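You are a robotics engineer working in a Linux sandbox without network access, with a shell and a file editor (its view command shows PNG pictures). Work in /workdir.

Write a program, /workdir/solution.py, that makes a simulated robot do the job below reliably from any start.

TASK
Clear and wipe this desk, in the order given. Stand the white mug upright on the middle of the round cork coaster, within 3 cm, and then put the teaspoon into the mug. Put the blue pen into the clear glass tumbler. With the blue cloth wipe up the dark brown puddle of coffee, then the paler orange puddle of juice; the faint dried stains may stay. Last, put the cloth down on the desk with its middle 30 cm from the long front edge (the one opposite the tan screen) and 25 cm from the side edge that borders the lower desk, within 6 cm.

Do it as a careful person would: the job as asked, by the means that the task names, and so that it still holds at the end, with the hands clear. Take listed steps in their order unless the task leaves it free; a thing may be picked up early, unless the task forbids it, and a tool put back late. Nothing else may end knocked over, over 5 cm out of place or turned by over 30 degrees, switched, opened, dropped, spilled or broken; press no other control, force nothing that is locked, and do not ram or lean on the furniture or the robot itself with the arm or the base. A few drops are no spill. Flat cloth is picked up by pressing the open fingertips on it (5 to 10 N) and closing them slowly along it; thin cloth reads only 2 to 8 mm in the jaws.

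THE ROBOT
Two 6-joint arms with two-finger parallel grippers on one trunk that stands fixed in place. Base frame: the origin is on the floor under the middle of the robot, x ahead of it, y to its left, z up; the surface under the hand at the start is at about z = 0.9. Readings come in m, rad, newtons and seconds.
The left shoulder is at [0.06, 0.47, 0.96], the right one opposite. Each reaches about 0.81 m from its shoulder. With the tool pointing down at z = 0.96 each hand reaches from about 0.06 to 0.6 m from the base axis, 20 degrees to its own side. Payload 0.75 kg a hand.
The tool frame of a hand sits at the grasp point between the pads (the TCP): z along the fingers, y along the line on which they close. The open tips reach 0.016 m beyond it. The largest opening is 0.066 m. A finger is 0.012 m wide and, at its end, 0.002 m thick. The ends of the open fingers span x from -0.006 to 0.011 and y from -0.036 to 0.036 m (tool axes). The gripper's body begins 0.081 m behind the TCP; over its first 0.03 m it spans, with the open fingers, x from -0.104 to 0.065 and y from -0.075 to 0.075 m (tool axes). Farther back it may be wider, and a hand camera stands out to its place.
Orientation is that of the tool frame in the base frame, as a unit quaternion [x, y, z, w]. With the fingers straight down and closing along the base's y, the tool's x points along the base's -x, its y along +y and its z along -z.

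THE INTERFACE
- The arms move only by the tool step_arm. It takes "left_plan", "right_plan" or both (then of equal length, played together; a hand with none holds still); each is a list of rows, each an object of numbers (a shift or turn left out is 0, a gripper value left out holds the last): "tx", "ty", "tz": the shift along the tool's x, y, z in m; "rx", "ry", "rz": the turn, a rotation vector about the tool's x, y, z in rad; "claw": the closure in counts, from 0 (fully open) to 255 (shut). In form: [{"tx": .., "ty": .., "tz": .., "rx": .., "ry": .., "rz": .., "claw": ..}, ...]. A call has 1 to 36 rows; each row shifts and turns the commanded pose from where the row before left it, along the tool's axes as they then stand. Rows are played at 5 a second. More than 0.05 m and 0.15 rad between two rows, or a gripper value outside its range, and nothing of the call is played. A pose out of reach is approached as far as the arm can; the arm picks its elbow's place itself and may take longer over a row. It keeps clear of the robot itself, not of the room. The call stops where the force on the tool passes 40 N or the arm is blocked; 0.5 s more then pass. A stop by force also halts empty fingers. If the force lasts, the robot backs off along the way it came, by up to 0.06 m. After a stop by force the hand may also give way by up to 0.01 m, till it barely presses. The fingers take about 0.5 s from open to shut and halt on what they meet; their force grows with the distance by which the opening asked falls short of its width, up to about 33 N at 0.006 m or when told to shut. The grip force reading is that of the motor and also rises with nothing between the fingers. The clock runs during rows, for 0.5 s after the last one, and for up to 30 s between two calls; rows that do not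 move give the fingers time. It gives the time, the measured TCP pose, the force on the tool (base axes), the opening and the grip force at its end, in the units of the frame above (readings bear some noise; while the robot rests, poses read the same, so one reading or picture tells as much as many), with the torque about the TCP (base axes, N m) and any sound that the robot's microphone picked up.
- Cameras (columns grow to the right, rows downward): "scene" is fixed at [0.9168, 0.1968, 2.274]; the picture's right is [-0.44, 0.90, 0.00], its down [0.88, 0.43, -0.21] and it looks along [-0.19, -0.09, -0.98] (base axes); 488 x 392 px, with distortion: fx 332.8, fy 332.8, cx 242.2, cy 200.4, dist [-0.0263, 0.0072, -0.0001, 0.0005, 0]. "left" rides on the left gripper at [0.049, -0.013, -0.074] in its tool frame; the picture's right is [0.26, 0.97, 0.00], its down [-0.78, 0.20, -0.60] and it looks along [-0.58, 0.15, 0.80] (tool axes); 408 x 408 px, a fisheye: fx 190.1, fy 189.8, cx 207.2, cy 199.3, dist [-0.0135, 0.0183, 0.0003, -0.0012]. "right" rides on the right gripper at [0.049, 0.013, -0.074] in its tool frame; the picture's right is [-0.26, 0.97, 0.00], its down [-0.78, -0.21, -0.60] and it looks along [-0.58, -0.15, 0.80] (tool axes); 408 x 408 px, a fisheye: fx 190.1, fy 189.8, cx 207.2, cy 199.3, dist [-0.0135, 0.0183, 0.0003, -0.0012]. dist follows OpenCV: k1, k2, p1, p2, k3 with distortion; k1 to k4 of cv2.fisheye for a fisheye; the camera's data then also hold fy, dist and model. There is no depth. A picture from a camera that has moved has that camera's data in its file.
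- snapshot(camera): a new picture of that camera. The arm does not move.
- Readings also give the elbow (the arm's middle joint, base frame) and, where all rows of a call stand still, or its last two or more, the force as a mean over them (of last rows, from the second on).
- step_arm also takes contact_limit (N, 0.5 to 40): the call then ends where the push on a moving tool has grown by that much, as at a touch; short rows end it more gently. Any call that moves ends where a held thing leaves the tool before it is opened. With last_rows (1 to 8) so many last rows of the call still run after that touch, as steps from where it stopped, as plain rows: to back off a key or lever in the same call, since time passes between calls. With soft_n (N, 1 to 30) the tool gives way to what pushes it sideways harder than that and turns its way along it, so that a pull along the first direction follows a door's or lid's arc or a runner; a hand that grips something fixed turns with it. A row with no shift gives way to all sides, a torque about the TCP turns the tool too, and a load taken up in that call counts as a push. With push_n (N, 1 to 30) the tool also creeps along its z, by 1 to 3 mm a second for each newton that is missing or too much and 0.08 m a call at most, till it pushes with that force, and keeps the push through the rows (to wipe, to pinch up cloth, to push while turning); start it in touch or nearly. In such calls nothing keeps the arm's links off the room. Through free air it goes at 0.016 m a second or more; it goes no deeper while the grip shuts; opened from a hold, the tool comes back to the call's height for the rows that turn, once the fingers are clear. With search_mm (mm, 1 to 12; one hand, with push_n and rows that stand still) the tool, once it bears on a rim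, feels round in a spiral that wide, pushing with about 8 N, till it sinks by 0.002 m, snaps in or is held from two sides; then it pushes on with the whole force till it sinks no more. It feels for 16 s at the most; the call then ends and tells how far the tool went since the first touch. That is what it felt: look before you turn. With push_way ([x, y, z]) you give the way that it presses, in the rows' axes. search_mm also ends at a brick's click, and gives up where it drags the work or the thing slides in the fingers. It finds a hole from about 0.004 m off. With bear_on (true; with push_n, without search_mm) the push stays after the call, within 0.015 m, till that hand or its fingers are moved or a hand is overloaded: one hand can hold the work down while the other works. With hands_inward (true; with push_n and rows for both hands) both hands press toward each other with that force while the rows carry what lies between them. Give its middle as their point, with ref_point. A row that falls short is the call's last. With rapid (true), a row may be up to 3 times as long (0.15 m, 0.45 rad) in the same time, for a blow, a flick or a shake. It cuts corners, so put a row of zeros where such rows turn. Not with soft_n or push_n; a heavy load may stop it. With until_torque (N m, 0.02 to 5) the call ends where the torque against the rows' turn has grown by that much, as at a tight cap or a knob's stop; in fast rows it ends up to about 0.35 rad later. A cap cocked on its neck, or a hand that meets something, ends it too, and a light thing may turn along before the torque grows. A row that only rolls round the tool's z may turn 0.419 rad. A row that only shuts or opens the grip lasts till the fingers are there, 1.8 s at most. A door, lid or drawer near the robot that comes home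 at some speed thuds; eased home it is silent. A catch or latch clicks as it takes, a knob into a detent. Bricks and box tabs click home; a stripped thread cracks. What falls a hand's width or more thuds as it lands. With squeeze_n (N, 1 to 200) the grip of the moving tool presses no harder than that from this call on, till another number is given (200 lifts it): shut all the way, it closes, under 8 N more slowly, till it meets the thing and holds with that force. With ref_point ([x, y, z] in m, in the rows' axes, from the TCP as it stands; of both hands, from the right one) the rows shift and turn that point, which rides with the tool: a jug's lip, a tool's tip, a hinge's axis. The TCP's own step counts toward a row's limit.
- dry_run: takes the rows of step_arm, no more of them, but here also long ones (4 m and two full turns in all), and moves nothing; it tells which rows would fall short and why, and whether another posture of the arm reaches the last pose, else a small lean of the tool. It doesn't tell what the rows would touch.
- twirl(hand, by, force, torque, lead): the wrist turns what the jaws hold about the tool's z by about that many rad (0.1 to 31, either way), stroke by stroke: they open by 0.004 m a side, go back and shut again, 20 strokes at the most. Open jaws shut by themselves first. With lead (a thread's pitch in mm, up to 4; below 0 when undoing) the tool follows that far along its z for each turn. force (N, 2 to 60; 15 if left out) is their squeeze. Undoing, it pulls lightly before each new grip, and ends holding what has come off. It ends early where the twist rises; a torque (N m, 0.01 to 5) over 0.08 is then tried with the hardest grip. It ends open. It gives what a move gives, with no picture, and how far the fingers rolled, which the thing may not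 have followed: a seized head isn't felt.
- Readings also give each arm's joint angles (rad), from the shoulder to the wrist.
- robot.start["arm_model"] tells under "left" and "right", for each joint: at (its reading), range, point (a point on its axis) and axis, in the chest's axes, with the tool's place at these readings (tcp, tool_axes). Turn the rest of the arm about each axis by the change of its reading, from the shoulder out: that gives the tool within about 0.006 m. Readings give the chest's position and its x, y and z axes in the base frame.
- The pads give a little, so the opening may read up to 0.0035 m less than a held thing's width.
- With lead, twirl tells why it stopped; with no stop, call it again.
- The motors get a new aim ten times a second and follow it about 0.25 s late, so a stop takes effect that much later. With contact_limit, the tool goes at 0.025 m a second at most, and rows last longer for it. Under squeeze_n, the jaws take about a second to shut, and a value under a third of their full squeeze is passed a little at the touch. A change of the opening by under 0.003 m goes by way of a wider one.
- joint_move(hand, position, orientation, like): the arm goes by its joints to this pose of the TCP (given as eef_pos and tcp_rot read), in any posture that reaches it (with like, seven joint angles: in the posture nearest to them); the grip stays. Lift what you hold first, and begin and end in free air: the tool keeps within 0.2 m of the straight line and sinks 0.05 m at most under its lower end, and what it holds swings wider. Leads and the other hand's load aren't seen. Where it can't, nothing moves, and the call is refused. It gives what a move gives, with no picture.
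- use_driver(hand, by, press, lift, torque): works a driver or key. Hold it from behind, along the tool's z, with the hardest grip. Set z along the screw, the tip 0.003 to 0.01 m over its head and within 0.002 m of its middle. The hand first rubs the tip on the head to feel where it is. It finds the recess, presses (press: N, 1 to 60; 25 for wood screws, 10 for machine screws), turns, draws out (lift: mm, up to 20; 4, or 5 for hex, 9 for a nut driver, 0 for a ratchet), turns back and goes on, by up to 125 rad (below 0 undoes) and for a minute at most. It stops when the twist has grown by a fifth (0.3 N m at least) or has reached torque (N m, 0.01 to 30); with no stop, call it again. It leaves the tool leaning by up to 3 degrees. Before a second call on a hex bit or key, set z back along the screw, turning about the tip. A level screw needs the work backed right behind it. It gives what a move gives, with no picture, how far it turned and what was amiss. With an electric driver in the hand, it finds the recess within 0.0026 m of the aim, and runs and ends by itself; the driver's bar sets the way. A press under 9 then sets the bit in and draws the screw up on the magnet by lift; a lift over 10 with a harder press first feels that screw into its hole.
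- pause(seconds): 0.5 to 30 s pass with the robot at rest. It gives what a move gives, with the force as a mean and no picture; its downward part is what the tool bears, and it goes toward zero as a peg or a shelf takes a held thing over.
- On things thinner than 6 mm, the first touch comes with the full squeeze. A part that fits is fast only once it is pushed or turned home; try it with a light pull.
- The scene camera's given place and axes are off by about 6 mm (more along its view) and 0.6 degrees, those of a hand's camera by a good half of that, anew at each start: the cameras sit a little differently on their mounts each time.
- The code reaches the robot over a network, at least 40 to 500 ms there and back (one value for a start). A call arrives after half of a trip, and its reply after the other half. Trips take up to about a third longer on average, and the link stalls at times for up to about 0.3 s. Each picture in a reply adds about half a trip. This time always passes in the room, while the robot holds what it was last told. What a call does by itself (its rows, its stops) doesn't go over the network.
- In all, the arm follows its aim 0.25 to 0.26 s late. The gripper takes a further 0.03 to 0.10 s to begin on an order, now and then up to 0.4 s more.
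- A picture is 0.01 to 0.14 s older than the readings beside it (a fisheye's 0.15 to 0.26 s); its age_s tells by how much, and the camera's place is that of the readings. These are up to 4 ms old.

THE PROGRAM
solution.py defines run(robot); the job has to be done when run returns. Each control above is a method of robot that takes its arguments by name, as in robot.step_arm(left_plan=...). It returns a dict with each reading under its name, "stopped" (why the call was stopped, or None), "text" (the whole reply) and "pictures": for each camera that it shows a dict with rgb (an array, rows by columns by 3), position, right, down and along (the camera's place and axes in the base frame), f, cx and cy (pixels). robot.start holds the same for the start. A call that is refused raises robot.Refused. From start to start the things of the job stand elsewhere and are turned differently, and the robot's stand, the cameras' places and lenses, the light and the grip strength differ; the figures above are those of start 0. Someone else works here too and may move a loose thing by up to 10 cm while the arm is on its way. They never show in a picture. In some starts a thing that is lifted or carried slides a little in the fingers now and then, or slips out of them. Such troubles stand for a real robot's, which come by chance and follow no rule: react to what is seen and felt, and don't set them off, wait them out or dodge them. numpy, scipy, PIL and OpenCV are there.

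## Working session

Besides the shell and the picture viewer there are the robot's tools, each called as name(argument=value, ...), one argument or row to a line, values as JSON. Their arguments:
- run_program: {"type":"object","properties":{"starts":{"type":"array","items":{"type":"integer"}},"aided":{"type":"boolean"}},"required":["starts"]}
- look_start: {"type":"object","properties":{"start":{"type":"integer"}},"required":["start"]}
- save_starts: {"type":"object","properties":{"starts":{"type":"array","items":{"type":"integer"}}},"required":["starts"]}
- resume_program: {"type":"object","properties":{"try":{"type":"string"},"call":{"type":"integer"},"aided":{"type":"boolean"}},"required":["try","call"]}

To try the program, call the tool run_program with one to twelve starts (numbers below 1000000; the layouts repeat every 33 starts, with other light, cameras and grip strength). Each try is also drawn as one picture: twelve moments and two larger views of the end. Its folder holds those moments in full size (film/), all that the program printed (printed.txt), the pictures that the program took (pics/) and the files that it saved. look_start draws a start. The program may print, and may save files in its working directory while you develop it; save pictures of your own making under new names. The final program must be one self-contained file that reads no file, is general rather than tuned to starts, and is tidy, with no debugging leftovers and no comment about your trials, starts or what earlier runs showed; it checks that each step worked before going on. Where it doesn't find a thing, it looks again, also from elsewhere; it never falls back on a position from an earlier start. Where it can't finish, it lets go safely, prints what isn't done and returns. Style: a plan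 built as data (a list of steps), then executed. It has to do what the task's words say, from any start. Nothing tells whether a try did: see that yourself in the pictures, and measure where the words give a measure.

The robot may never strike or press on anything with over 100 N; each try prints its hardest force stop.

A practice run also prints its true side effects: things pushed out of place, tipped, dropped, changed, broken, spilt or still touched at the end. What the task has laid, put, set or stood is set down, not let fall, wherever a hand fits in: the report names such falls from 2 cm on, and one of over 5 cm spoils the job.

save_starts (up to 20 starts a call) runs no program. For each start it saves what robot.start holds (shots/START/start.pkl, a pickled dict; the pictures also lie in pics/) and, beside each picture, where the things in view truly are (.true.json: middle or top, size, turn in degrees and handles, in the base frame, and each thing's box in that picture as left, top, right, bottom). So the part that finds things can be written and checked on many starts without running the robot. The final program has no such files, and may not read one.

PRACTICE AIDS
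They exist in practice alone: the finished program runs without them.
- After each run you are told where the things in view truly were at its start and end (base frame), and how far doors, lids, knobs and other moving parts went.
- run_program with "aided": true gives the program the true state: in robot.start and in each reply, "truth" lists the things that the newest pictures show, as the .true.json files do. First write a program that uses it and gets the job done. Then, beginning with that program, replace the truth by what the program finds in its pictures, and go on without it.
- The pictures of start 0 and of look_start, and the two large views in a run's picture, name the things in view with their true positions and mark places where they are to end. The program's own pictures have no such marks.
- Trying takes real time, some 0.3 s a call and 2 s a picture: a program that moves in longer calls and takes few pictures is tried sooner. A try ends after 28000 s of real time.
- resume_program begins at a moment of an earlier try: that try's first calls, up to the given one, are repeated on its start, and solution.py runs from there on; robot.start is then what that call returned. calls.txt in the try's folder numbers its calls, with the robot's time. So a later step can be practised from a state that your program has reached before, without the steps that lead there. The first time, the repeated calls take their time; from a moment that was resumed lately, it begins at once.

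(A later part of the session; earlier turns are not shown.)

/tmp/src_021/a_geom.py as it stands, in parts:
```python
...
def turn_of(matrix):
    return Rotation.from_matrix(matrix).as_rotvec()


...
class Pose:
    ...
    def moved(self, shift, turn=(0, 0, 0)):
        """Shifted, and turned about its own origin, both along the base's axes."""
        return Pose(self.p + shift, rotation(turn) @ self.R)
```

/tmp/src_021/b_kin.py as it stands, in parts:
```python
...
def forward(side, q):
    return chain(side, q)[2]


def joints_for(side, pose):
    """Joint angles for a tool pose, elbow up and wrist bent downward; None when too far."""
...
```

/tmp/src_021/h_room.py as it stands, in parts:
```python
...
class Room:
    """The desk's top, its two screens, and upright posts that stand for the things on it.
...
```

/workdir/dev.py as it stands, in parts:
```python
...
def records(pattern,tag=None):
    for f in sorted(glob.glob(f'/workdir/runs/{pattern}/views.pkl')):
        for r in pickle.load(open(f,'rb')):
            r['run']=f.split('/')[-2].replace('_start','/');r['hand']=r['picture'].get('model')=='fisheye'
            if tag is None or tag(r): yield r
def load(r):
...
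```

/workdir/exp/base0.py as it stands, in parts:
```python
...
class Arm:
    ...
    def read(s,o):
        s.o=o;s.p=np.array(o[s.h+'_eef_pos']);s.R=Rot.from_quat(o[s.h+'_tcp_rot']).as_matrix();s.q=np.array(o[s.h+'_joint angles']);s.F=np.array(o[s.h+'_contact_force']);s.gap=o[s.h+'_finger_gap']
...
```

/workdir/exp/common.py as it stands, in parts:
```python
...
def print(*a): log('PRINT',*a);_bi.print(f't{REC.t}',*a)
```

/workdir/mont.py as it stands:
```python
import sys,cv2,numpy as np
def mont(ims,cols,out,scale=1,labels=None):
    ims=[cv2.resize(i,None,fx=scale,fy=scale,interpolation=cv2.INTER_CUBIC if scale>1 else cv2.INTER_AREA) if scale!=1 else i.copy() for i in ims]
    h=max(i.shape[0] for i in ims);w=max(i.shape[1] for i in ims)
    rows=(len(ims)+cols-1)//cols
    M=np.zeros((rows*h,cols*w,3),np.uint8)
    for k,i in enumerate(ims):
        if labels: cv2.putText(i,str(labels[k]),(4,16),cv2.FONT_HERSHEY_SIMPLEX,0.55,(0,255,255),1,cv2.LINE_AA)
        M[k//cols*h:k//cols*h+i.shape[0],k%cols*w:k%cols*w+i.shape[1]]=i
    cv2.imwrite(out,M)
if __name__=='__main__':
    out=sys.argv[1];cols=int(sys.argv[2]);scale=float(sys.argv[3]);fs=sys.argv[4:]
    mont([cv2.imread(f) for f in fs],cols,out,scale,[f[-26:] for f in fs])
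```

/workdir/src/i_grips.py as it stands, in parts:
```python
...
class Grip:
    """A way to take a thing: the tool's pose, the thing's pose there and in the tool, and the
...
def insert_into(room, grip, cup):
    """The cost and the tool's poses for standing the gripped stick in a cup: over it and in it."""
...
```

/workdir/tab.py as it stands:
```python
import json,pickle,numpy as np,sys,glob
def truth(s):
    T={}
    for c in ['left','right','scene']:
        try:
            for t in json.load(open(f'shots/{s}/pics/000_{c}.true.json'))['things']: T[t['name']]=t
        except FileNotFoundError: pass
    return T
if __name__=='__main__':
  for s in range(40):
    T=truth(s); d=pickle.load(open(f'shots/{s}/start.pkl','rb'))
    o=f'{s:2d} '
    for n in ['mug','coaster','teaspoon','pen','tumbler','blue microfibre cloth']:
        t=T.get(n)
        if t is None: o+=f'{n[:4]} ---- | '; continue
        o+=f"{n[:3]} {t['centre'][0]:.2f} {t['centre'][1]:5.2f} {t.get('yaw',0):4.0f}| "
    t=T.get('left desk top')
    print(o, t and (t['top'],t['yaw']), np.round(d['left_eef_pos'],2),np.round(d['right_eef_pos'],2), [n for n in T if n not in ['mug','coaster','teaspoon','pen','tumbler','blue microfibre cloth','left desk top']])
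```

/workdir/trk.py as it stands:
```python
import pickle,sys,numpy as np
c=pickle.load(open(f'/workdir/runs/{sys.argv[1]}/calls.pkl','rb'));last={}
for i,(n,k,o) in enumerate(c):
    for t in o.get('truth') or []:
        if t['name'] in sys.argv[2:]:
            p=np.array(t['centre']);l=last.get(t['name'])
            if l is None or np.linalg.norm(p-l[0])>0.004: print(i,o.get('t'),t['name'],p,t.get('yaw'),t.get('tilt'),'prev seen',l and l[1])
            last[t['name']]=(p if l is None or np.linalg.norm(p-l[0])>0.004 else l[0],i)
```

run_program(
  starts=[133,134,137,139,145,152,153,142,148,157,159,132],
  aided=true,
)

```text
start 133: the program ran to its end; ended at 417 s after 218 calls; force stops 1, the hardest at 40 N; side effects: none; picture: runs/022_start133/film.png
truly, at the start (base frame, m): mug middle [0.377, -0.083, 0.947], turned -45.0 degrees; coaster middle [0.53, -0.126, 0.903], turned 25.0 degrees; teaspoon middle [0.48, -0.005, 0.907], turned -140.0 degrees; pen middle [0.649, 0.065, 0.905], turned 76.0 degrees; tumbler middle [0.536, 0.154, 0.946], turned -136.0 degrees; blue microfibre cloth middle [0.372, -0.322, 0.909], its own corners [[0.486, -0.306, 0.903], [0.461, -0.317, 0.925], [0.458, -0.321, 0.928], [0.485, -0.307, 0.901]], 14% lying open; left desk top top [0.891, -0.184, 0.9], turned -135.0 degrees
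truly, at the end (base frame, m): mug middle [0.538, -0.131, 0.953], turned -21.0 degrees; coaster middle [0.532, -0.125, 0.903], turned 25.0 degrees; teaspoon middle [0.502, -0.111, 0.979], turned -61.0 degrees; pen middle [0.721, 0.077, 0.904], turned 73.0 degrees; tumbler middle [0.537, 0.15, 0.946], turned -140.0 degrees; blue microfibre cloth middle [0.372, -0.322, 0.909], its own corners [[0.486, -0.306, 0.903], [0.461, -0.317, 0.925], [0.458, -0.321, 0.928], [0.485, -0.307, 0.901]], 14% lying open; left desk top top [0.891, -0.184, 0.9], turned -135.0 degrees
truly, parts that move: spray bottle trigger turns from 0 (shut) to 20 (open) degrees: -0 at the start, -0 to -0 on the way, -0 at the end
t364.8 While trying to put the pen into the tumbler: no way to take the pen was found
t364.8 While trying to put the pen into the tumbler: no way to take the pen was found
t364.8 While trying to put the pen into the tumbler: no way to take the pen was found
t364.8 While trying to put the pen into the tumbler: no way to take the pen was found
t364.8 While trying to put the pen into the tumbler: no way to take the pen was found
t364.8 Not done: put the pen into the tumbler; wipe up the coffee; wipe up the juice; lay the cloth down at its place
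end   #218 t364.8 w1124

start 134: the program ran to its end; ended at 570 s after 519 calls; force stops 1, the hardest at 40 N; side effects: none; picture: runs/022_start134/film.png
truly, at the start (base frame, m): mug middle [0.479, 0.017, 0.947], turned -45.0 degrees; coaster middle [0.653, -0.032, 0.903], turned -149.0 degrees; teaspoon middle [0.551, 0.087, 0.907], turned 119.0 degrees; pen middle [0.638, 0.14, 0.905], turned -40.0 degrees; tumbler middle [0.718, 0.232, 0.946], turned -57.0 degrees; blue microfibre cloth middle [0.443, -0.251, 0.909], its own corners [[0.557, -0.235, 0.903], [0.531, -0.246, 0.925], [0.529, -0.25, 0.928], [0.556, -0.237, 0.901]], 14% lying open; left desk top top [0.962, -0.113, 0.9], turned -135.0 degrees
truly, at the end (base frame, m): mug middle [0.648, -0.037, 0.953], turned 2.0 degrees; coaster middle [0.649, -0.032, 0.903], turned -137.0 degrees; teaspoon middle [0.652, -0.028, 0.977], turned -151.0 degrees; pen middle [0.707, 0.23, 0.968], turned -1.0 degrees; tumbler middle [0.718, 0.232, 0.946], turned -57.0 degrees; blue microfibre cloth middle [0.554, -0.211, 0.916], its own corners [[0.621, -0.236, 0.902], [0.644, -0.23, 0.916], [0.638, -0.234, 0.918], [0.617, -0.238, 0.901]], 12% lying open; left desk top top [0.962, -0.113, 0.9], turned -135.0 degrees
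t481.4 While trying to lay the cloth down at its place: the cloth does not show where it was
t570.2 The desk is cleared and wiped.
end   #519 t570.2 w3103

start 137: the program ran to its end; ended at 411 s after 249 calls; force stops 0; side effects: none; picture: runs/022_start137/film.png
truly, at the start (base frame, m): mug middle [0.462, -0.024, 0.947], turned -45.0 degrees; coaster middle [0.682, -0.093, 0.903], turned 91.0 degrees; teaspoon middle [0.583, 0.062, 0.907], turned 117.0 degrees; pen middle [0.631, 0.144, 0.905], turned 129.0 degrees; tumbler middle [0.691, 0.297, 0.946], turned 71.0 degrees; blue microfibre cloth middle [0.443, -0.251, 0.909], its own corners [[0.557, -0.235, 0.903], [0.531, -0.246, 0.925], [0.529, -0.25, 0.928], [0.556, -0.237, 0.901]], 14% lying open; left desk top top [0.962, -0.113, 0.9], turned -135.0 degrees
truly, at the end (base frame, m): mug middle [0.683, -0.103, 0.953], turned -21.0 degrees; coaster middle [0.681, -0.094, 0.903], turned 93.0 degrees; teaspoon middle [0.686, -0.089, 0.977], turned -161.0 degrees; pen middle [0.68, 0.302, 0.969], turned 146.0 degrees; tumbler middle [0.692, 0.297, 0.946], turned 71.0 degrees; blue microfibre cloth middle [0.556, -0.207, 0.919], its own corners [[0.597, -0.272, 0.901], [0.615, -0.26, 0.925], [0.616, -0.258, 0.929], [0.617, -0.231, 0.907]], 10% lying open; left desk top top [0.962, -0.113, 0.9], turned -135.0 degrees
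t171.4 While trying to put the teaspoon into the mug: the right arm cannot reach that far
t222.2 While trying to put the teaspoon into the mug: the right arm cannot reach that far
t410.7 The desk is cleared and wiped.
end   #249 t410.7 w2271

start 139: the program ran to its end; ended at 419 s after 192 calls; force stops 0; side effects: tumbler was pushed out of place; picture: runs/022_start139/film.png
truly, at the start (base frame, m): mug middle [0.407, -0.205, 0.947], turned -45.0 degrees; coaster middle [0.567, -0.266, 0.903], turned -37.0 degrees; teaspoon middle [0.523, -0.076, 0.907], turned -47.0 degrees; pen middle [0.616, 0.113, 0.905], turned -136.0 degrees; tumbler middle [0.646, 0.045, 0.946], turned -63.0 degrees; blue microfibre cloth middle [0.372, -0.393, 0.909], its own corners [[0.486, -0.376, 0.903], [0.461, -0.388, 0.925], [0.458, -0.391, 0.928], [0.485, -0.378, 0.901]], 14% lying open; left desk top top [0.891, -0.254, 0.9], turned -135.0 degrees
truly, at the end (base frame, m): mug middle [0.577, -0.273, 0.953], turned -41.0 degrees; coaster middle [0.572, -0.265, 0.903], turned -37.0 degrees; teaspoon middle [0.558, -0.235, 0.979], turned -92.0 degrees; pen middle [0.541, -0.031, 0.906], turned -59.0 degrees; tumbler middle [0.716, -0.013, 0.946], turned -75.0 degrees; blue microfibre cloth middle [0.372, -0.393, 0.909], its own corners [[0.486, -0.376, 0.903], [0.461, -0.388, 0.925], [0.458, -0.391, 0.928], [0.485, -0.378, 0.901]], 14% lying open; left desk top top [0.891, -0.254, 0.9], turned -135.0 degrees
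t259.4 While trying to put the pen into the tumbler: the left arm cannot reach that far
t319.1 While trying to put the pen into the tumbler: the pen is not in the hand
t411.5 While trying to put the pen into the tumbler: no way to take the tumbler was found
t411.5 While trying to put the pen into the tumbler: no way to take the tumbler was found
t411.5 While trying to put the pen into the tumbler: no way to take the tumbler was found
t411.5 Not done: put the pen into the tumbler; wipe up the coffee; wipe up the juice; lay the cloth down at its place
end   #192 t411.5 w1056

start 145: the program ran to its end; ended at 426 s after 209 calls; force stops 0; side effects: none; picture: runs/022_start145/film.png
truly, at the start (base frame, m): mug middle [0.503, -0.154, 0.947], turned -45.0 degrees; coaster middle [0.624, -0.037, 0.903], turned 152.0 degrees; teaspoon middle [0.404, -0.04, 0.907], turned -88.0 degrees; pen middle [0.512, 0.074, 0.905], turned 110.0 degrees; tumbler middle [0.701, 0.112, 0.946], turned 57.0 degrees; blue microfibre cloth middle [0.372, -0.322, 0.909], its own corners [[0.486, -0.306, 0.903], [0.461, -0.317, 0.925], [0.458, -0.321, 0.928], [0.485, -0.307, 0.901]], 14% lying open; left desk top top [0.891, -0.184, 0.9], turned -135.0 degrees
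truly, at the end (base frame, m): mug middle [0.626, -0.037, 0.953], turned 20.0 degrees; coaster middle [0.628, -0.034, 0.903], turned 153.0 degrees; teaspoon middle [0.601, -0.021, 0.978], turned -59.0 degrees; pen middle [0.727, 0.116, 0.978], turned 0.0 degrees; tumbler middle [0.701, 0.112, 0.946], turned 57.0 degrees; blue microfibre cloth middle [0.493, -0.276, 0.917], its own corners [[0.59, -0.27, 0.903], [0.578, -0.266, 0.917], [0.575, -0.269, 0.919], [0.581, -0.274, 0.901]], 11% lying open; left desk top top [0.891, -0.184, 0.9], turned -135.0 degrees
t155.1 While trying to put the teaspoon into the mug: the left arm cannot reach that far
t283.6 While trying to put the pen into the tumbler: the pen is not in the hand
t425.8 The desk is cleared and wiped.
end   #209 t425.8 w2243

start 152: the program ran to its end; ended at 343 s after 185 calls; force stops 0; side effects: none; picture: runs/022_start152/film.png
truly, at the start (base frame, m): mug middle [0.446, -0.139, 0.947], turned -45.0 degrees; coaster middle [0.658, -0.07, 0.903], turned 115.0 degrees; teaspoon middle [0.453, 0.014, 0.907], turned -45.0 degrees; pen middle [0.505, 0.023, 0.905], turned -51.0 degrees; tumbler middle [0.607, 0.125, 0.946], turned -172.0 degrees; blue microfibre cloth middle [0.372, -0.322, 0.909], its own corners [[0.486, -0.306, 0.903], [0.461, -0.317, 0.925], [0.458, -0.321, 0.928], [0.485, -0.307, 0.901]], 14% lying open; left desk top top [0.891, -0.184, 0.9], turned -135.0 degrees
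truly, at the end (base frame, m): mug middle [0.674, -0.068, 0.953], turned 13.0 degrees; coaster middle [0.666, -0.07, 0.903], turned 115.0 degrees; teaspoon middle [0.644, -0.053, 0.976], turned -53.0 degrees; pen middle [0.601, 0.148, 0.976], turned -70.0 degrees; tumbler middle [0.607, 0.125, 0.946], turned -172.0 degrees; blue microfibre cloth middle [0.495, -0.276, 0.917], its own corners [[0.589, -0.264, 0.902], [0.576, -0.265, 0.916], [0.574, -0.267, 0.918], [0.575, -0.28, 0.902]], 11% lying open; left desk top top [0.891, -0.184, 0.9], turned -135.0 degrees
t342.9 The desk is cleared and wiped.
end   #185 t342.9 w2102

start 153: the program ran to its end; ended at 418 s after 193 calls; force stops 0; side effects: none; picture: runs/022_start153/film.png
truly, at the start (base frame, m): mug middle [0.465, -0.03, 0.947], turned -45.0 degrees; coaster middle [0.68, -0.097, 0.903], turned 19.0 degrees; teaspoon middle [0.514, 0.096, 0.907], turned -21.0 degrees; pen middle [0.62, 0.144, 0.905], turned -43.0 degrees; tumbler middle [0.703, 0.287, 0.946], turned 106.0 degrees; blue microfibre cloth middle [0.443, -0.251, 0.909], its own corners [[0.557, -0.235, 0.903], [0.531, -0.246, 0.925], [0.529, -0.25, 0.928], [0.556, -0.237, 0.901]], 14% lying open; left desk top top [0.962, -0.113, 0.9], turned -135.0 degrees
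truly, at the end (base frame, m): mug middle [0.692, -0.096, 0.953], turned 26.0 degrees; coaster middle [0.682, -0.101, 0.903], turned 21.0 degrees; teaspoon middle [0.66, -0.123, 0.978], turned 31.0 degrees; pen middle [0.694, 0.296, 0.969], turned -58.0 degrees; tumbler middle [0.703, 0.287, 0.946], turned 106.0 degrees; blue microfibre cloth middle [0.556, -0.209, 0.917], its own corners [[0.628, -0.259, 0.901], [0.627, -0.259, 0.914], [0.624, -0.259, 0.916], [0.614, -0.253, 0.902]], 11% lying open; left desk top top [0.962, -0.113, 0.9], turned -135.0 degrees
t100.8 While trying to stand the mug on the coaster: the mug is not in the hand
t417.3 The desk is cleared and wiped.
end   #193 t417.3 w2445

start 142: the program ran to its end; ended at 405 s after 187 calls; force stops 0; side effects: none; picture: runs/022_start142/film.png
truly, at the start (base frame, m): mug middle [0.46, -0.165, 0.947], turned -45.0 degrees; coaster middle [0.611, -0.048, 0.903], turned 149.0 degrees; teaspoon middle [0.402, -0.008, 0.907], turned -36.0 degrees; pen middle [0.5, 0.114, 0.905], turned -107.0 degrees; tumbler middle [0.669, 0.102, 0.946], turned 15.0 degrees; blue microfibre cloth middle [0.372, -0.322, 0.909], its own corners [[0.486, -0.306, 0.903], [0.461, -0.317, 0.925], [0.458, -0.321, 0.928], [0.485, -0.307, 0.901]], 14% lying open; left desk top top [0.891, -0.184, 0.9], turned -135.0 degrees
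truly, at the end (base frame, m): mug middle [0.619, -0.046, 0.953], turned 16.0 degrees; coaster middle [0.613, -0.045, 0.903], turned 149.0 degrees; teaspoon middle [0.621, -0.062, 0.977], turned 148.0 degrees; pen middle [0.66, 0.11, 0.968], turned -45.0 degrees; tumbler middle [0.669, 0.102, 0.946], turned 15.0 degrees; blue microfibre cloth middle [0.488, -0.273, 0.916], its own corners [[0.561, -0.276, 0.903], [0.573, -0.265, 0.913], [0.571, -0.266, 0.915], [0.552, -0.279, 0.902]], 11% lying open; left desk top top [0.891, -0.184, 0.9], turned -135.0 degrees
t242.9 While trying to put the pen into the tumbler: the pen is not in the hand
t404.2 The desk is cleared and wiped.
end   #187 t404.2 w2333

start 148: the program ran to its end; ended at 329 s after 160 calls; force stops 0; side effects: none; picture: runs/022_start148/film.png
truly, at the start (base frame, m): mug middle [0.461, -0.158, 0.947], turned -45.0 degrees; coaster middle [0.629, -0.102, 0.903], turned -76.0 degrees; teaspoon middle [0.36, -0.025, 0.907], turned 62.0 degrees; pen middle [0.53, 0.092, 0.905], turned 142.0 degrees; tumbler middle [0.648, 0.171, 0.946], turned -120.0 degrees; blue microfibre cloth middle [0.372, -0.322, 0.909], its own corners [[0.486, -0.306, 0.903], [0.461, -0.317, 0.925], [0.458, -0.321, 0.928], [0.485, -0.307, 0.901]], 14% lying open; left desk top top [0.891, -0.184, 0.9], turned -135.0 degrees
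truly, at the end (base frame, m): mug middle [0.639, -0.101, 0.953], turned -6.0 degrees; coaster middle [0.631, -0.101, 0.903], turned -75.0 degrees; teaspoon middle [0.641, -0.109, 0.977], turned 143.0 degrees; pen middle [0.642, 0.183, 0.969], turned 120.0 degrees; tumbler middle [0.648, 0.171, 0.946], turned -120.0 degrees; blue microfibre cloth middle [0.492, -0.277, 0.918], its own corners [[0.568, -0.298, 0.901], [0.574, -0.279, 0.927], [0.572, -0.278, 0.93], [0.56, -0.273, 0.901]], 10% lying open; left desk top top [0.891, -0.184, 0.9], turned -135.0 degrees
t328.3 The desk is cleared and wiped.
end   #160 t328.3 w2336

start 157: the program ran to its end; ended at 413 s after 249 calls; force stops 0; side effects: tumbler was pushed out of place; picture: runs/022_start157/film.png
truly, at the start (base frame, m): mug middle [0.422, -0.012, 0.947], turned -45.0 degrees; coaster middle [0.638, -0.119, 0.903], turned 56.0 degrees; teaspoon middle [0.482, 0.069, 0.907], turned 124.0 degrees; pen middle [0.692, 0.096, 0.905], turned -125.0 degrees; tumbler middle [0.64, 0.229, 0.946], turned 145.0 degrees; blue microfibre cloth middle [0.443, -0.251, 0.909], its own corners [[0.557, -0.235, 0.903], [0.531, -0.246, 0.925], [0.529, -0.25, 0.928], [0.556, -0.237, 0.901]], 14% lying open; left desk top top [0.962, -0.113, 0.9], turned -135.0 degrees
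truly, at the end (base frame, m): mug middle [0.645, -0.119, 0.953], turned -32.0 degrees; coaster middle [0.64, -0.119, 0.903], turned 57.0 degrees; teaspoon middle [0.653, -0.106, 0.978], turned -177.0 degrees; pen middle [0.692, 0.096, 0.905], turned -125.0 degrees; tumbler middle [0.732, 0.28, 0.946], turned 140.0 degrees; blue microfibre cloth middle [0.443, -0.251, 0.909], its own corners [[0.557, -0.235, 0.903], [0.531, -0.246, 0.925], [0.529, -0.25, 0.928], [0.556, -0.237, 0.901]], 14% lying open; left desk top top [0.962, -0.113, 0.9], turned -135.0 degrees
t257.5 While trying to put the pen into the tumbler: the left arm cannot reach that far
t281.2 While trying to put the pen into the tumbler: the left arm cannot reach that far
t305.1 While trying to put the pen into the tumbler: the left arm cannot reach that far
t329.5 While trying to put the pen into the tumbler: the left arm cannot reach that far
t353.3 While trying to put the pen into the tumbler: the left arm cannot reach that far
t376.0 While trying to put the pen into the tumbler: the left arm cannot reach that far
t399.7 While trying to put the pen into the tumbler: the left arm cannot reach that far
t411.9 Not done: put the pen into the tumbler; wipe up the coffee; wipe up the juice; lay the cloth down at its place
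end   #249 t411.9 w1115

start 159: the program ran to its end; ended at 391 s after 225 calls; force stops 0; side effects: none; picture: runs/022_start159/film.png
truly, at the start (base frame, m): mug middle [0.416, -0.115, 0.947], turned -45.0 degrees; coaster middle [0.6, -0.047, 0.903], turned -42.0 degrees; teaspoon middle [0.47, 0.015, 0.907], turned -139.0 degrees; pen middle [0.548, 0.094, 0.905], turned -42.0 degrees; tumbler middle [0.627, 0.193, 0.946], turned 160.0 degrees; blue microfibre cloth middle [0.372, -0.322, 0.909], its own corners [[0.486, -0.306, 0.903], [0.461, -0.317, 0.925], [0.458, -0.321, 0.928], [0.485, -0.307, 0.901]], 14% lying open; left desk top top [0.891, -0.184, 0.9], turned -135.0 degrees
truly, at the end (base frame, m): mug middle [0.611, -0.044, 0.953], turned -1.0 degrees; coaster middle [0.601, -0.047, 0.903], turned -42.0 degrees; teaspoon middle [0.615, -0.037, 0.977], turned -176.0 degrees; pen middle [0.633, 0.204, 0.968], turned -126.0 degrees; tumbler middle [0.627, 0.193, 0.946], turned 160.0 degrees; blue microfibre cloth middle [0.487, -0.276, 0.918], its own corners [[0.564, -0.276, 0.901], [0.573, -0.27, 0.916], [0.571, -0.27, 0.919], [0.551, -0.276, 0.901]], 10% lying open; left desk top top [0.891, -0.184, 0.9], turned -135.0 degrees
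t189.5 While trying to put the teaspoon into the mug: the right arm cannot reach that far
t391.0 The desk is cleared and wiped.
end   #225 t391.0 w2304

start 132: the program ran to its end; ended at 346 s after 165 calls; force stops 0; side effects: none; picture: runs/022_start132/film.png
truly, at the start (base frame, m): mug middle [0.38, -0.101, 0.947], turned -45.0 degrees; coaster middle [0.61, -0.099, 0.903], turned -141.0 degrees; teaspoon middle [0.443, 0.03, 0.907], turned -83.0 degrees; pen middle [0.57, 0.092, 0.905], turned -45.0 degrees; tumbler middle [0.616, 0.161, 0.946], turned -164.0 degrees; blue microfibre cloth middle [0.372, -0.322, 0.909], its own corners [[0.486, -0.306, 0.903], [0.461, -0.317, 0.925], [0.458, -0.321, 0.928], [0.485, -0.307, 0.901]], 14% lying open; left desk top top [0.891, -0.184, 0.9], turned -135.0 degrees
truly, at the end (base frame, m): mug middle [0.623, -0.109, 0.953], turned -28.0 degrees; coaster middle [0.618, -0.102, 0.903], turned -140.0 degrees; teaspoon middle [0.589, -0.085, 0.977], turned -33.0 degrees; pen middle [0.601, 0.158, 0.968], turned -22.0 degrees; tumbler middle [0.616, 0.161, 0.946], turned -164.0 degrees; blue microfibre cloth middle [0.492, -0.275, 0.918], its own corners [[0.558, -0.293, 0.901], [0.577, -0.277, 0.924], [0.574, -0.278, 0.926], [0.551, -0.255, 0.902]], 11% lying open; left desk top top [0.891, -0.184, 0.9], turned -135.0 degrees
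t345.8 The desk is cleared and wiped.
end   #165 t345.8 w2292
```

```bash
cd /workdir; for s in 133 139 157; do echo == $s; grep -nE "PLAN|PRINT|SWING" runs/022_start$s/log.txt | cut -c1-170 | uniq -f1 | head -22; done; python trk.py 022_start133 pen tumbler
```

```text
== 133
26:PLAN mug insert right cost 0.24 tilt 25 [ 1.01  0.27  1.53 -0.03  0.9   0.06] -> [ 0.7   0.52  1.12  0.05  1.08 -0.13] cpu 0.7
56:PLANNED spoon relay right cost 2.45 tilt 25 [ 0.9   0.76  0.93 -0.2   1.06  0.48] -> [ 0.78  0.65  1.13  0.3   1.67 -2.38]
86:PLANNED spoon insert right cost 0.57 tilt 12 [ 1.08  0.3   1.67 -0.21  1.09  1.2 ] -> [ 1.02  0.66  1.22 -1.39  1.43 -1.29]
100:   SWING 0
125:PLAN tumbler insert left cost 2.93 tilt 56 [ 0.79  0.39  1.56 -1.1   0.94  1.63] -> [ 0.32  0.74  0.89 -0.39  0.75  0.53] cpu 0.5
147:PLANNED pen nudge left cost 6.51 tilt 40 [ 0.56  1.01  0.55 -0.01  0.89 -0.57] -> [ 0.56  0.61  1.29 -0.02  0.55 -0.55]
167:PLAN tumbler insert left cost 1.58 tilt 56 [ 0.29  0.73  0.98  0.4   0.51 -0.48] -> [ 0.75  0.35  1.54 -0.66  0.57  0.9 ] cpu 0.1
187:PRINT While trying to put the pen into the tumbler: no way to take the pen was found
198:PRINT Not done: put the pen into the tumbler; wipe up the coffee; wipe up the juice; lay the cloth down at its place
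== 139
26:PLAN mug insert right cost 0.12 tilt 15 [ 0.79  0.13  1.7  -0.    1.06  0.  ] -> [ 0.45  0.45  1.19  0.06  1.24 -0.23] cpu 0.7
58:PLANNED spoon insert right cost 1.56 tilt 38 [ 0.99  0.8   0.95 -0.67  1.25  1.43] -> [0.11 0.33 1.47 0.94 1.08 1.66]
78:   SWING 0
101:PLANNED pen nudge left cost 8.17 tilt 39 [ 0.42  0.7   1.12  0.41  0.73 -1.21] -> [ 0.48  0.92  0.71  0.3   0.89 -1.05]
118:PLAN tumbler insert left cost 4.10 tilt 56 [0.65 0.81 0.86 0.22 0.51 2.87] -> [ 1.11  0.73  0.94 -0.57  0.8  -2.33] cpu 0.1
124:PRINT While trying to put the pen into the tumbler: the left arm cannot reach that far
138:PLANNED pen relay left cost 2.81 tilt 38 [ 0.82  0.95  0.66 -0.56  1.15  1.04] -> [ 0.73  0.68  1.16  0.31  0.69 -0.5 ]
151:PRINT While trying to put the pen into the tumbler: the pen is not in the hand
157:PLANNED pen nudge left cost 7.74 tilt 45 [ 0.64  1.09  0.43 -0.02  0.83 -0.56] -> [ 0.73  0.72  1.14 -0.19  0.5  -0.34]
174:PLANNED pen relay left cost 1.85 tilt 38 [ 0.57  0.91  0.73  0.56  1.11 -1.04] -> [ 0.74  0.76  1.01  0.28  0.75 -0.45]
202:PRINT While trying to put the pen into the tumbler: no way to take the tumbler was found
209:PRINT Not done: put the pen into the tumbler; wipe up the coffee; wipe up the juice; lay the cloth down at its place
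== 157
26:PLAN mug insert right cost 1.42 tilt 49 [ 0.97  0.36  1.55  0.15  0.38 -0.19] -> [ 0.56  0.68  0.94  0.23  0.84 -0.35] cpu 2.1
60:PLANNED spoon relay left cost 1.06 tilt 25 [ 0.73  0.63  1.18  0.14  0.92 -0.32] -> [ 0.71  0.85  0.77  0.39  1.31 -1.1 ]
90:PLANNED spoon insert right cost 0.61 tilt 25 [ 0.75  0.74  0.97  0.3   1.1  -0.77] -> [ 0.76  0.61  1.14 -1.13  0.76 -1.77]
104:   SWING 0
131:PLAN tumbler insert left cost 3.02 tilt 56 [ 0.35  0.48  1.41  0.87  0.48 -1.07] -> [ 0.27  0.75  0.87  0.32  0.73 -0.43] cpu 0.4
151:PLANNED pen nudge left cost 8.14 tilt 50 [ 0.58  1.14  0.38  0.1   0.75 -0.83] -> [ 0.57  0.71  1.2   0.2   0.36 -0.95]
163:PRINT While trying to put the pen into the tumbler: the left arm cannot reach that far
169:PLANNED pen nudge left cost 8.10 tilt 50 [ 0.58  1.13  0.39  0.1   0.74 -0.83] -> [ 0.57  0.71  1.2   0.21  0.36 -0.95]
181:PRINT While trying to put the pen into the tumbler: the left arm cannot reach that far
187:PLANNED pen nudge left cost 8.14 tilt 50 [ 0.58  1.14  0.38  0.1   0.75 -0.83] -> [ 0.57  0.71  1.2   0.2   0.36 -0.95]
199:PRINT While trying to put the pen into the tumbler: the left arm cannot reach that far
205:PLANNED pen nudge left cost 8.14 tilt 50 [ 0.58  1.14  0.38  0.1   0.75 -0.83] -> [ 0.57  0.71  1.2   0.2   0.36 -0.95]
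217:PRINT While trying to put the pen into the tumbler: the left arm cannot reach that far
223:PLANNED pen nudge left cost 8.14 tilt 50 [ 0.58  1.14  0.38  0.1   0.75 -0.83] -> [ 0.57  0.71  1.2   0.2   0.36 -0.95]
235:PRINT While trying to put the pen into the tumbler: the left arm cannot reach that far
241:PLANNED pen nudge left cost 8.14 tilt 50 [ 0.58  1.14  0.38  0.1   0.75 -0.83] -> [ 0.57  0.71  1.2   0.2   0.36 -0.95]
253:PRINT While trying to put the pen into the tumbler: the left arm cannot reach that far
259:PLANNED pen nudge left cost 8.14 tilt 50 [ 0.58  1.14  0.38  0.1   0.75 -0.83] -> [ 0.57  0.71  1.2   0.2   0.36 -0.95]
271:PRINT While trying to put the pen into the tumbler: the left arm cannot reach that far
278:PRINT Not done: put the pen into the tumbler; wipe up the coffee; wipe up the juice; lay the cloth down at its place
0 0.0 pen [0.649 0.065 0.905] 76.0 0 prev seen None
0 0.0 tumbler [0.536 0.154 0.946] -136.0 0 prev seen None
123 239.2 tumbler [0.552 0.156 0.949] -117.0 5 prev seen 122
124 242.1 tumbler [0.537 0.156 0.948] -128.0 5 prev seen 123
125 245.7 tumbler [0.724 0.267 0.95 ] -129.0 5 prev seen 124
126 246.6 tumbler [0.728 0.265 0.954] -129.0 5 prev seen 125
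127 248.3 tumbler [0.733 0.265 0.947] -128.0 2 prev seen 126
142 275.0 pen [0.721 0.077 0.904] 73.0 54 prev seen 141
177 323.7 tumbler [0.749 0.256 0.947] -152.0 2 prev seen 176
180 326.6 tumbler [0.744 0.258 0.946] -150.0 0 prev seen 179
182 328.6 tumbler [0.74  0.259 0.947] -147.0 2 prev seen 181
184 330.6 tumbler [0.736 0.261 0.948] -144.0 4 prev seen 183
187 333.5 tumbler [0.731 0.263 0.949] -140.0 6 prev seen 186
190 336.4 tumbler [0.727 0.262 0.949] -139.0 6 prev seen 189
191 337.4 tumbler [0.716 0.255 0.949] -139.0 6 prev seen 190
192 338.4 tumbler [0.7   0.245 0.949] -139.0 6 prev seen 191
193 339.4 tumbler [0.684 0.236 0.949] -139.0 6 prev seen 192
194 340.4 tumbler [0.668 0.227 0.949] -139.0 6 prev seen 193
195 341.5 tumbler [0.652 0.217 0.949] -139.0 6 prev seen 194
196 342.5 tumbler [0.636 0.208 0.949] -139.0 6 prev seen 195
197 343.4 tumbler [0.62  0.199 0.949] -139.0 6 prev seen 196
198 344.4 tumbler [0.604 0.188 0.949] -139.0 6 prev seen 197
199 345.4 tumbler [0.588 0.178 0.949] -139.0 6 prev seen 198
200 346.4 tumbler [0.571 0.172 0.949] -139.0 6 prev seen 199
201 347.4 tumbler [0.555 0.163 0.949] -139.0 6 prev seen 200
202 348.4 tumbler [0.544 0.157 0.949] -139.0 6 prev seen 201
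203 349.4 tumbler [0.539 0.154 0.949] -139.0 6 prev seen 202
204 350.5 tumbler [0.535 0.154 0.95 ] -139.0 7 prev seen 203
205 352.2 tumbler [0.539 0.15  0.948] -140.0 5 prev seen 204
```

```bash
cd /workdir && for s in 137 145 159 157 139; do echo == $s; grep -n -B5 -m1 "cannot reach" runs/022_start$s/log.txt | cut -c1-200; done; grep -h SWING runs/022*/log.txt | sort | uniq -c
```

```text
== 137
112-  #108 t171.4 w459 put_into/insert/bring_to/carry/travel right p [ 0.653 -0.101  1.14 ] err [-1  1  1] F [-21.1 -15.8  -8.9] gap 0.008
113-       held spoon off [-6  3 -2] {'centre': [0.66, -0.094, 1.09], 'yaw': 109.0, 'tilt': 90, 'foot_top_z': [1.02, 1.16]}
114-   SWING 0
115-   GLANCE hand ['mug'] {} true [-2  2]
116-   GLANCE scene ['mug'] {'mug': (array([-1,  6]), np.float64(0.34), -0.44)} true [-2  2]
117:PRINT While trying to put the teaspoon into the mug: the right arm cannot reach that far
== 145
81-  #83 t155.1 w407 put_into/insert/bring_to/carry/travel left p [ 0.575 -0.023  1.134] err [ 0  1 -1] F [-14.6  17.9  -4.3] gap 0.0082
82-       held spoon off [-7  5 -2] {'centre': [0.587, -0.028, 1.087], 'yaw': -20.0, 'tilt': 99, 'foot_top_z': [1.016, 1.157]}
83-   SWING 0
84-   GLANCE hand ['mug'] {} true [-5  0]
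85-   GLANCE scene ['mug'] {'mug': (array([3, 1]), np.float64(0.36), 0.35)} true [-5  0]
86:PRINT While trying to put the teaspoon into the mug: the left arm cannot reach that far
== 159
109-  #107 t189.5 w515 put_into/insert/bring_to/carry/travel right p [ 0.595 -0.049  1.14 ] err [ 1  2 -5] F [-24.1 -12.1  -6.1] gap 0.0074
110-       held spoon off [-6 -6  2] {'centre': [0.593, -0.045, 1.089], 'yaw': -178.0, 'tilt': 90, 'foot_top_z': [1.019, 1.159]}
111-   SWING 0
112-   GLANCE hand ['mug'] {} true [-6 -3]
113-   GLANCE scene ['mug'] {'mug': (array([1, 0]), np.float64(0.3), 0.0)} true [-6 -3]
114:PRINT While trying to put the teaspoon into the mug: the right arm cannot reach that far
== 157
158-   GLANCE hand ['mug'] {} true [-1  6]
159-   GLANCE scene ['mug'] {'mug': (array([0, 3]), np.float64(0.41), -0.52)} true [-1  6]
160-   GLANCE hand ['tumbler'] {} true [-3  4]
161-   GLANCE scene ['tumbler'] {'tumbler': (array([0, 1]), 0.77, 0.0)} true [-3  4]
162-   GLANCE hand ['pen'] {'pen': (array([ 2, -2]), np.float32(0.89), -2.27)} true [-2  6]
163:PRINT While trying to put the pen into the tumbler: the left arm cannot reach that far
== 139
119-  #116 t252.4 w624 put_into/shift_tumbler/reach_for/travel left p [0.601 0.032 1.042] err [0 0 2] F [-18.1  14.3  -2.3] gap 0.0519
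120-   GLANCE hand ['tumbler'] {'tumbler': (array([ 5, -2]), 0.71, 0.0)} true [5 0]
121-  #118 t255.7 w635 put_into/shift_tumbler/take_by_rim/glide left p [0.62  0.014 0.989] err [1 0 5] F [-17.8  13.5   3.2] gap 0.0519
122-  #119 t256.9 w637 put_into/shift_tumbler/take_by_rim/glide left p [0.619 0.014 0.99 ] err [0 0 6] F [-17.6  13.8   1.9] gap 0.0524
123-  #120 t259.4 w643 put_into/shift_tumbler/take_by_rim/take left grip (0.0, 4) p [0.62  0.014 0.989] gap 0.0106
124:PRINT While trying to put the pen into the tumbler: the left arm cannot reach that far
     48    SWING 0
```

```bash
cd /workdir && cat src/b_kin.py; sed -n 147,166p runs/022_start133/log.txt | cut -c1-190; grep -hE "PLAN.* (pen|tumbler)" runs/0{18,19,20,21}_start{34,67,100,58,91,40,73,106}/log.txt -H 2>/dev/null | cut -c6-150
```

```text
# ---------------------------------------------------------------------------------------------
# The arms' kinematics (six joints, spherical wrist)
# ---------------------------------------------------------------------------------------------
UPPER_ARM, UPPER_ARM_KINK, FOREARM, HAND = 0.30585, 0.19595, 0.3, 0.2
SHOULDER = {"left": np.array([0.06, 0.47, 0.96]), "right": np.array([0.06, -0.47, 0.96])}
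MIRROR = {"left": -1, "right": 1}
JOINT_MIN = np.array([-3.0, -1.75, 0.31, -3.0, 0.08, -3.0])
JOINT_MAX = np.array([3.0, 1.2, 2.9, 3.0, 2.17, 3.0])


def chain(side, q):
    """Elbow, wrist and tool pose at these joint angles."""
    base = about_z(MIRROR[side] * q[0])
    elbow = SHOULDER[side] + (base @ about_y(q[1] + UPPER_ARM_KINK))[:, 2] * UPPER_ARM
    fore = base @ about_y(q[1] + q[2])
    wrist = elbow + fore[:, 2] * FOREARM
    R = fore @ about_z(MIRROR[side] * q[3]) @ about_y(q[4]) @ about_z(MIRROR[side] * q[5])
    return elbow, wrist, Pose(wrist + R[:, 2] * HAND, R)


def forward(side, q):
    return chain(side, q)[2]


def joints_for(side, pose):
    """Joint angles for a tool pose, elbow up and wrist bent downward; None when too far."""
    wrist = pose.p - pose.R[:, 2] * HAND - SHOULDER[side]
    cosine = (wrist @ wrist - UPPER_ARM ** 2 - FOREARM ** 2) / (2 * UPPER_ARM * FOREARM)
    if abs(cosine) >= 1:
        return None
    bend, swing = np.arccos(cosine), bearing(wrist)
    lean = np.arctan2(np.hypot(wrist[0], wrist[1]), wrist[2])
    lean -= np.arctan2(FOREARM * np.sin(bend), UPPER_ARM + FOREARM * cosine)
    M = (about_z(swing) @ about_y(lean + bend)).T @ pose.R
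    sign = MIRROR[side]
    return np.array([sign * swing, lean - UPPER_ARM_KINK, bend + UPPER_ARM_KINK,
                     sign * np.arctan2(M[1, 2], M[0, 2]), np.arccos(np.clip(M[2, 2], -1, 1)),
                     sign * np.arctan2(M[2, 1], -M[2, 0])])


def tool_axes(azimuth, tilt=0.0, roll=0.0):
    """Fingers down, then leant toward the azimuth; without roll the camera is underneath."""
    return about_z(azimuth) @ about_y(np.pi - tilt) @ about_z(roll)


PLANNED pen nudge left cost 6.51 tilt 40 [ 0.56  1.01  0.55 -0.01  0.89 -0.57] -> [ 0.56  0.61  1.29 -0.02  0.55 -0.55]
  #136 t269.1 w732 put_into/reach_for/travel left p [0.63  0.12  1.047] err [ 1  1 -3] F [-28.8  18.2 -10.4] gap 0.0
   GLANCE hand ['tumbler'] {'tumbler': (array([-6, -5]), 0.47, 0.0)} true [ 2 -4]
  #138 t270.9 w739 put_into/reach_for/travel left p [0.65  0.105 0.982] err [0 0 0] F [ 2.9 -2.8  6.5] gap 0.0
   GLANCE hand ['tumbler'] {} true [ 2 -4]
   GLANCE scene ['tumbler'] {'tumbler': (array([0, 0]), 0.88, 0.0)} true [ 2 -4]
   GLANCE hand ['pen'] {'pen': (array([-2,  9]), np.float32(0.93), 1.34)} true [ 2 -6]
  #142 t275.0 w753 put_into/lower/glide left p [0.668 0.095 0.931] err [ 2 -1  0] F [-30.6  20.1  -3.8] gap 0.0
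  #143 t276.7 w756 put_into/lower/touch/glide left p [0.667 0.097 0.916] err [ 0  2 -4] F [ 31.8 -20.    2.1] gap 0.0
  !! call 144 step_arm stopped in row 1 (left hand): the force on the tool passed its limit at 40 N (the readings are from after the stop); the commanded pose is now the measured one
  #145 t279.1 w761 put_into/lower/touch/glide left p [0.667 0.097 0.914] err [ 1  2 -3] F [ 14.9 -10.   -3. ] gap 0.0
  #146 t280.0 w762 put_into/lower/touch/glide left p [0.667 0.097 0.914] err [1 1 1] F [ 29.7 -19.3   3.2] gap 0.0
  #147 t281.0 w764 put_into/lower/touch/glide left p [0.667 0.097 0.914] err [1 2 3] F [ 33.2 -20.9   4. ] gap 0.0
  #148 t282.0 w766 put_into/lower/touch/glide left p [0.667 0.097 0.914] err [1 2 6] F [ 32.2 -19.6   5.2] gap 0.0
  #161 t295.5 w795 put_into/slide left p [0.597 0.134 0.914] err [ 0 -2  6] F [ 21.9 -13.6   2.8] gap 0.0
  #162 t297.4 w798 put_into/let_go left grip (0.0, 4) p [0.597 0.134 0.914] gap 0.0
  #163 t299.1 w802 put_into/let_go/withdraw/reach_first left p [0.597 0.134 0.947] err [ 0  1 -7] F [-0.6  1.9 -9.1] gap 0.0
  #164 t301.3 w806 put_into/let_go/withdraw/reach_first left p [0.579 0.144 0.997] err [-2  0 -3] F [14.9 -9.  -1.8] gap 0.0
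  #165 t305.0 w813 put_into/survey/park/travel left p [0.22  0.402 1.227] err [-2  0  2] F [ 6.9 -4.7 12.6] gap 0.0
MAP  mug [-2 -1](0.19) coaster [1 7](1.60) spoon -- pen [-3  1](0.72) tumbler [-2  4](0.81) cloth [-5 -1](1.00) coffee @[0.19 0.11] juice @[0.059 0.06 ]
018_start58/log.txt:PLAN pen nudge left cost 8.28 tilt 51 [ 0.58  1.11  0.45  0.06  0.68 -0.5 ] -> [ 0.61  0.65  1.32  0.04  0.27 -0.48] cpu 3.6
018_start58/log.txt:PLAN pen nudge left cost 6.73 tilt 35 [ 0.7   0.9   0.72 -0.35  1.    0.3 ] -> [ 0.7   0.57  1.33 -0.44  0.75  0.44] cpu 2.3
018_start58/log.txt:PLAN pen insert left cost 0.86 tilt 25 [ 0.78  0.7   1.06 -0.43  1.26 -1.81] -> [ 0.18  0.46  1.39  1.23  0.74 -1.52] cpu 0.5
019_start34/log.txt:PLAN tumbler insert left cost 2.32 tilt 49 [ 0.77  0.37  1.55 -0.75  0.57  1.02] -> [ 0.37  0.75  0.88 -0.14  0.65 -0.01] cpu
019_start34/log.txt:PLANNED pen nudge left cost 6.43 tilt 40 [ 0.56  0.99  0.59 -0.01  0.87 -0.57] -> [ 0.56  0.6   1.31 -0.03  0.54 -0.55]
019_start34/log.txt:PLANNED pen relay left cost 2.08 tilt 38 [ 0.37  0.83  0.88  0.65  1.21 -1.34] -> [ 0.93  0.74  1.04 -0.62  1.01  1.17]
019_start34/log.txt:PLAN tumbler insert left cost 1.88 tilt 56 [ 0.36  0.8   0.86 -0.17  0.51  0.21] -> [ 0.79  0.35  1.64 -1.09  0.49  1.1 ] cpu
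019_start34/log.txt:PLANNED pen insert left cost 0.93 tilt 38 [ 0.94  0.72  1.09 -0.63  1.01  1.2 ] -> [ 0.68  0.22  1.65 -0.68  0.5  -2.27]
019_start40/log.txt:PLANNED pen nudge left cost 7.83 tilt 40 [ 0.58  0.74  1.06  0.02  0.64 -0.91] -> [ 0.62  0.52  1.45 -0.03  0.46 -0.84]
020_start67/log.txt:PLAN tumbler insert left cost 2.26 tilt 49 [ 0.69  0.31  1.64 -0.36  0.36  0.44] -> [ 0.3   0.73  0.93  0.28  0.66 -0.56] cpu
020_start67/log.txt:PLANNED pen nudge left cost 6.59 tilt 40 [ 0.56  1.03  0.52 -0.01  0.91 -0.57] -> [ 0.56  0.62  1.28 -0.02  0.55 -0.56]
020_start67/log.txt:PLAN pen nudge left cost 6.45 tilt 43 [ 0.54  0.93  0.71 -0.1   0.76  0.99] -> [ 0.55  0.62  1.3  -0.16  0.49  1.07] cpu 1.9
020_start67/log.txt:PLANNED pen relay left cost 1.97 tilt 38 [ 0.51  0.85  0.84  0.27  0.83 -0.45] -> [ 0.93  0.75  1.04 -0.62  1.01  1.17]
020_start67/log.txt:PLAN pen relay left cost 1.87 tilt 38 [ 0.46  0.84  0.87  0.43  0.9  -0.75] -> [ 0.93  0.75  1.04 -0.62  1.01  1.17] cpu 1.3
020_start67/log.txt:PLAN tumbler insert left cost 1.46 tilt 49 [ 0.29  0.77  0.85  0.27  0.69 -0.36] -> [ 0.69  0.31  1.64 -0.36  0.36  0.25] cpu
020_start67/log.txt:PLANNED pen insert left cost 0.92 tilt 38 [ 0.93  0.72  1.08 -0.62  0.99  1.17] -> [ 0.69  0.24  1.62 -0.67  0.51 -2.29]
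020_start106/log.txt:PLANNED pen relay left cost 4.33 tilt 48 [ 0.89  0.98  0.67 -0.83  1.28  1.41] -> [ 0.71  0.62  1.36  0.63  0.43 -0.81]
020_start106/log.txt:PLANNED pen insert left cost 0.93 tilt 25 [0.77 0.83 0.82 0.09 1.07 2.92] -> [ 0.63  0.67  1.04 -0.    0.3   0.  ]
021_start100/log.txt:PLAN tumbler insert left cost 2.30 tilt 49 [ 0.69  0.31  1.62 -0.35  0.38  0.44] -> [ 0.3   0.74  0.89  0.26  0.68 -0.35] cp
021_start100/log.txt:PLANNED pen nudge left cost 6.35 tilt 40 [ 0.56  0.97  0.63 -0.01  0.86 -0.57] -> [ 0.57  0.59  1.32 -0.03  0.54 -0.55]
021_start100/log.txt:PLANNED pen relay left cost 2.03 tilt 38 [ 0.37  0.8   0.94  0.65  1.18 -1.34] -> [ 0.93  0.73  1.08 -0.63  1.    1.18]
021_start100/log.txt:PLAN tumbler insert left cost 1.79 tilt 56 [ 0.37  0.77  0.89 -0.18  0.51  0.22] -> [ 0.78  0.35  1.61 -1.04  0.5   1.29] cp
021_start100/log.txt:PLANNED pen insert left cost 0.89 tilt 25 [ 0.89  0.76  0.94 -0.37  1.19 -2.12] -> [ 0.28  0.44  1.43  1.23  1.07 -1.69]
021_start91/log.txt:PLANNED pen nudge left cost 8.07 tilt 51 [ 0.58  1.06  0.55  0.06  0.63 -0.51] -> [ 0.61  0.64  1.35  0.05  0.25 -0.48]
021_start91/log.txt:PLANNED pen nudge left cost 6.90 tilt 32 [ 0.7   0.85  0.81 -0.26  0.97  0.55] -> [ 0.75  0.57  1.32 -0.35  0.77  0.7 ]
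021_start91/log.txt:PLANNED pen insert left cost 0.89 tilt 38 [ 0.83  0.73  1.07 -0.66  1.09  1.32] -> [0.31 0.39 1.4  0.58 0.56 2.39]
021_start91/log.txt:PLAN pen insert left cost 0.88 tilt 38 [ 0.81  0.78  0.97 -0.64  1.12  1.28] -> [ 0.51  0.39  1.4  -0.58  0.56 -2.39] cpu 0.4
```

```bash
cd /workdir && cat > exp/t137.py <<'E'
exec(open('/workdir/dev.py').read())
for run,call in (('022_start137',112),('022_start145',87),('022_start159',111)):
    r=[r for r in records(run) if r['call']<=call and r['load']=='spoon'][-1]
    v,D,F=load(r);side,hp,hR,gp,gR=r['grip'];tool=forward(side,r['arms'][side][0])
    g=Grip(side,Pose(gp,gR),None,Pose(hp,hR),0.04,0)
    c,(over,down)=insert_into(Room(D,F,('spoon',)),g,F['mug'])
    print(run,r['call'],c,'q',r['arms'][side][0].round(2),joints_for(side,over).round(2),joints_for(side,down).round(2))
    turn=turn_of(down.R@tool.R.T)
    for s in np.linspace(0,1,6): print('   ',joints_for(side,tool.moved((down.p-tool.p)*s,turn*s)))
E
python exp/t137.py
```

```text
022_start137 111 0.4867314221286125 q [ 0.65  0.68  0.66 -0.5   0.76 -2.59] [0.45 0.68 0.66 0.51 0.76 2.59] [0.45 0.66 1.06 0.85 0.46 2.18]
    [ 0.6514  0.678   0.6639 -0.5002  0.7574 -2.5901]
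    [ 0.6118  0.6191  0.8414 -0.3693  0.5871 -2.7266]
    [ 0.5706  0.5971  0.9519 -0.1451  0.4624 -2.9754]
    [0.5289 0.5992 1.0202 0.1909 0.3946 2.9351]
    [0.4877 0.6207 1.0548 0.566  0.3986 2.5146]
    [0.4483 0.6591 1.0594 0.8532 0.4639 2.1763]
022_start145 86 0.8312721972838976 q [ 0.87  0.67  0.81 -0.83  0.53 -2.28] [0.63 0.67 0.8  0.83 0.54 2.27] [0.64 0.78 0.96 1.3  0.39 1.76]
    [ 0.8697  0.6682  0.8101 -0.8315  0.5343 -2.2769]
    [ 0.8236  0.6445  0.923  -0.72    0.3597 -2.3913]
    [ 0.7761  0.6477  0.9885 -0.3879  0.215  -2.7411]
    [0.7285 0.6728 1.0154 0.4633 0.1636 2.6632]
    [0.6822 0.7177 1.0064 1.1021 0.253  1.9907]
    [0.6384 0.7819 0.9605 1.2981 0.3899 1.7588]
022_start159 110 0.4549469814381701 q [ 0.47  0.64  0.87  1.2   0.81 -1.27] [ 0.88  0.63  0.88 -1.22  0.81  1.28] [ 0.88  0.68  1.15 -1.54  0.75  1.73]
    [ 0.4664  0.6418  0.8655  1.1982  0.8131 -1.2664]
    [ 0.5394  0.5246  1.1369  1.2681  0.4812 -1.3462]
    [ 0.6276  0.4819  1.2787  1.3832  0.1569 -1.4191]
    [ 0.7217  0.4971  1.3253 -1.7888  0.1599  1.8225]
    [ 0.8103  0.5638  1.284  -1.6522  0.4621  1.7666]
    [ 0.8839  0.6785  1.1532 -1.5421  0.7482  1.7302]
```

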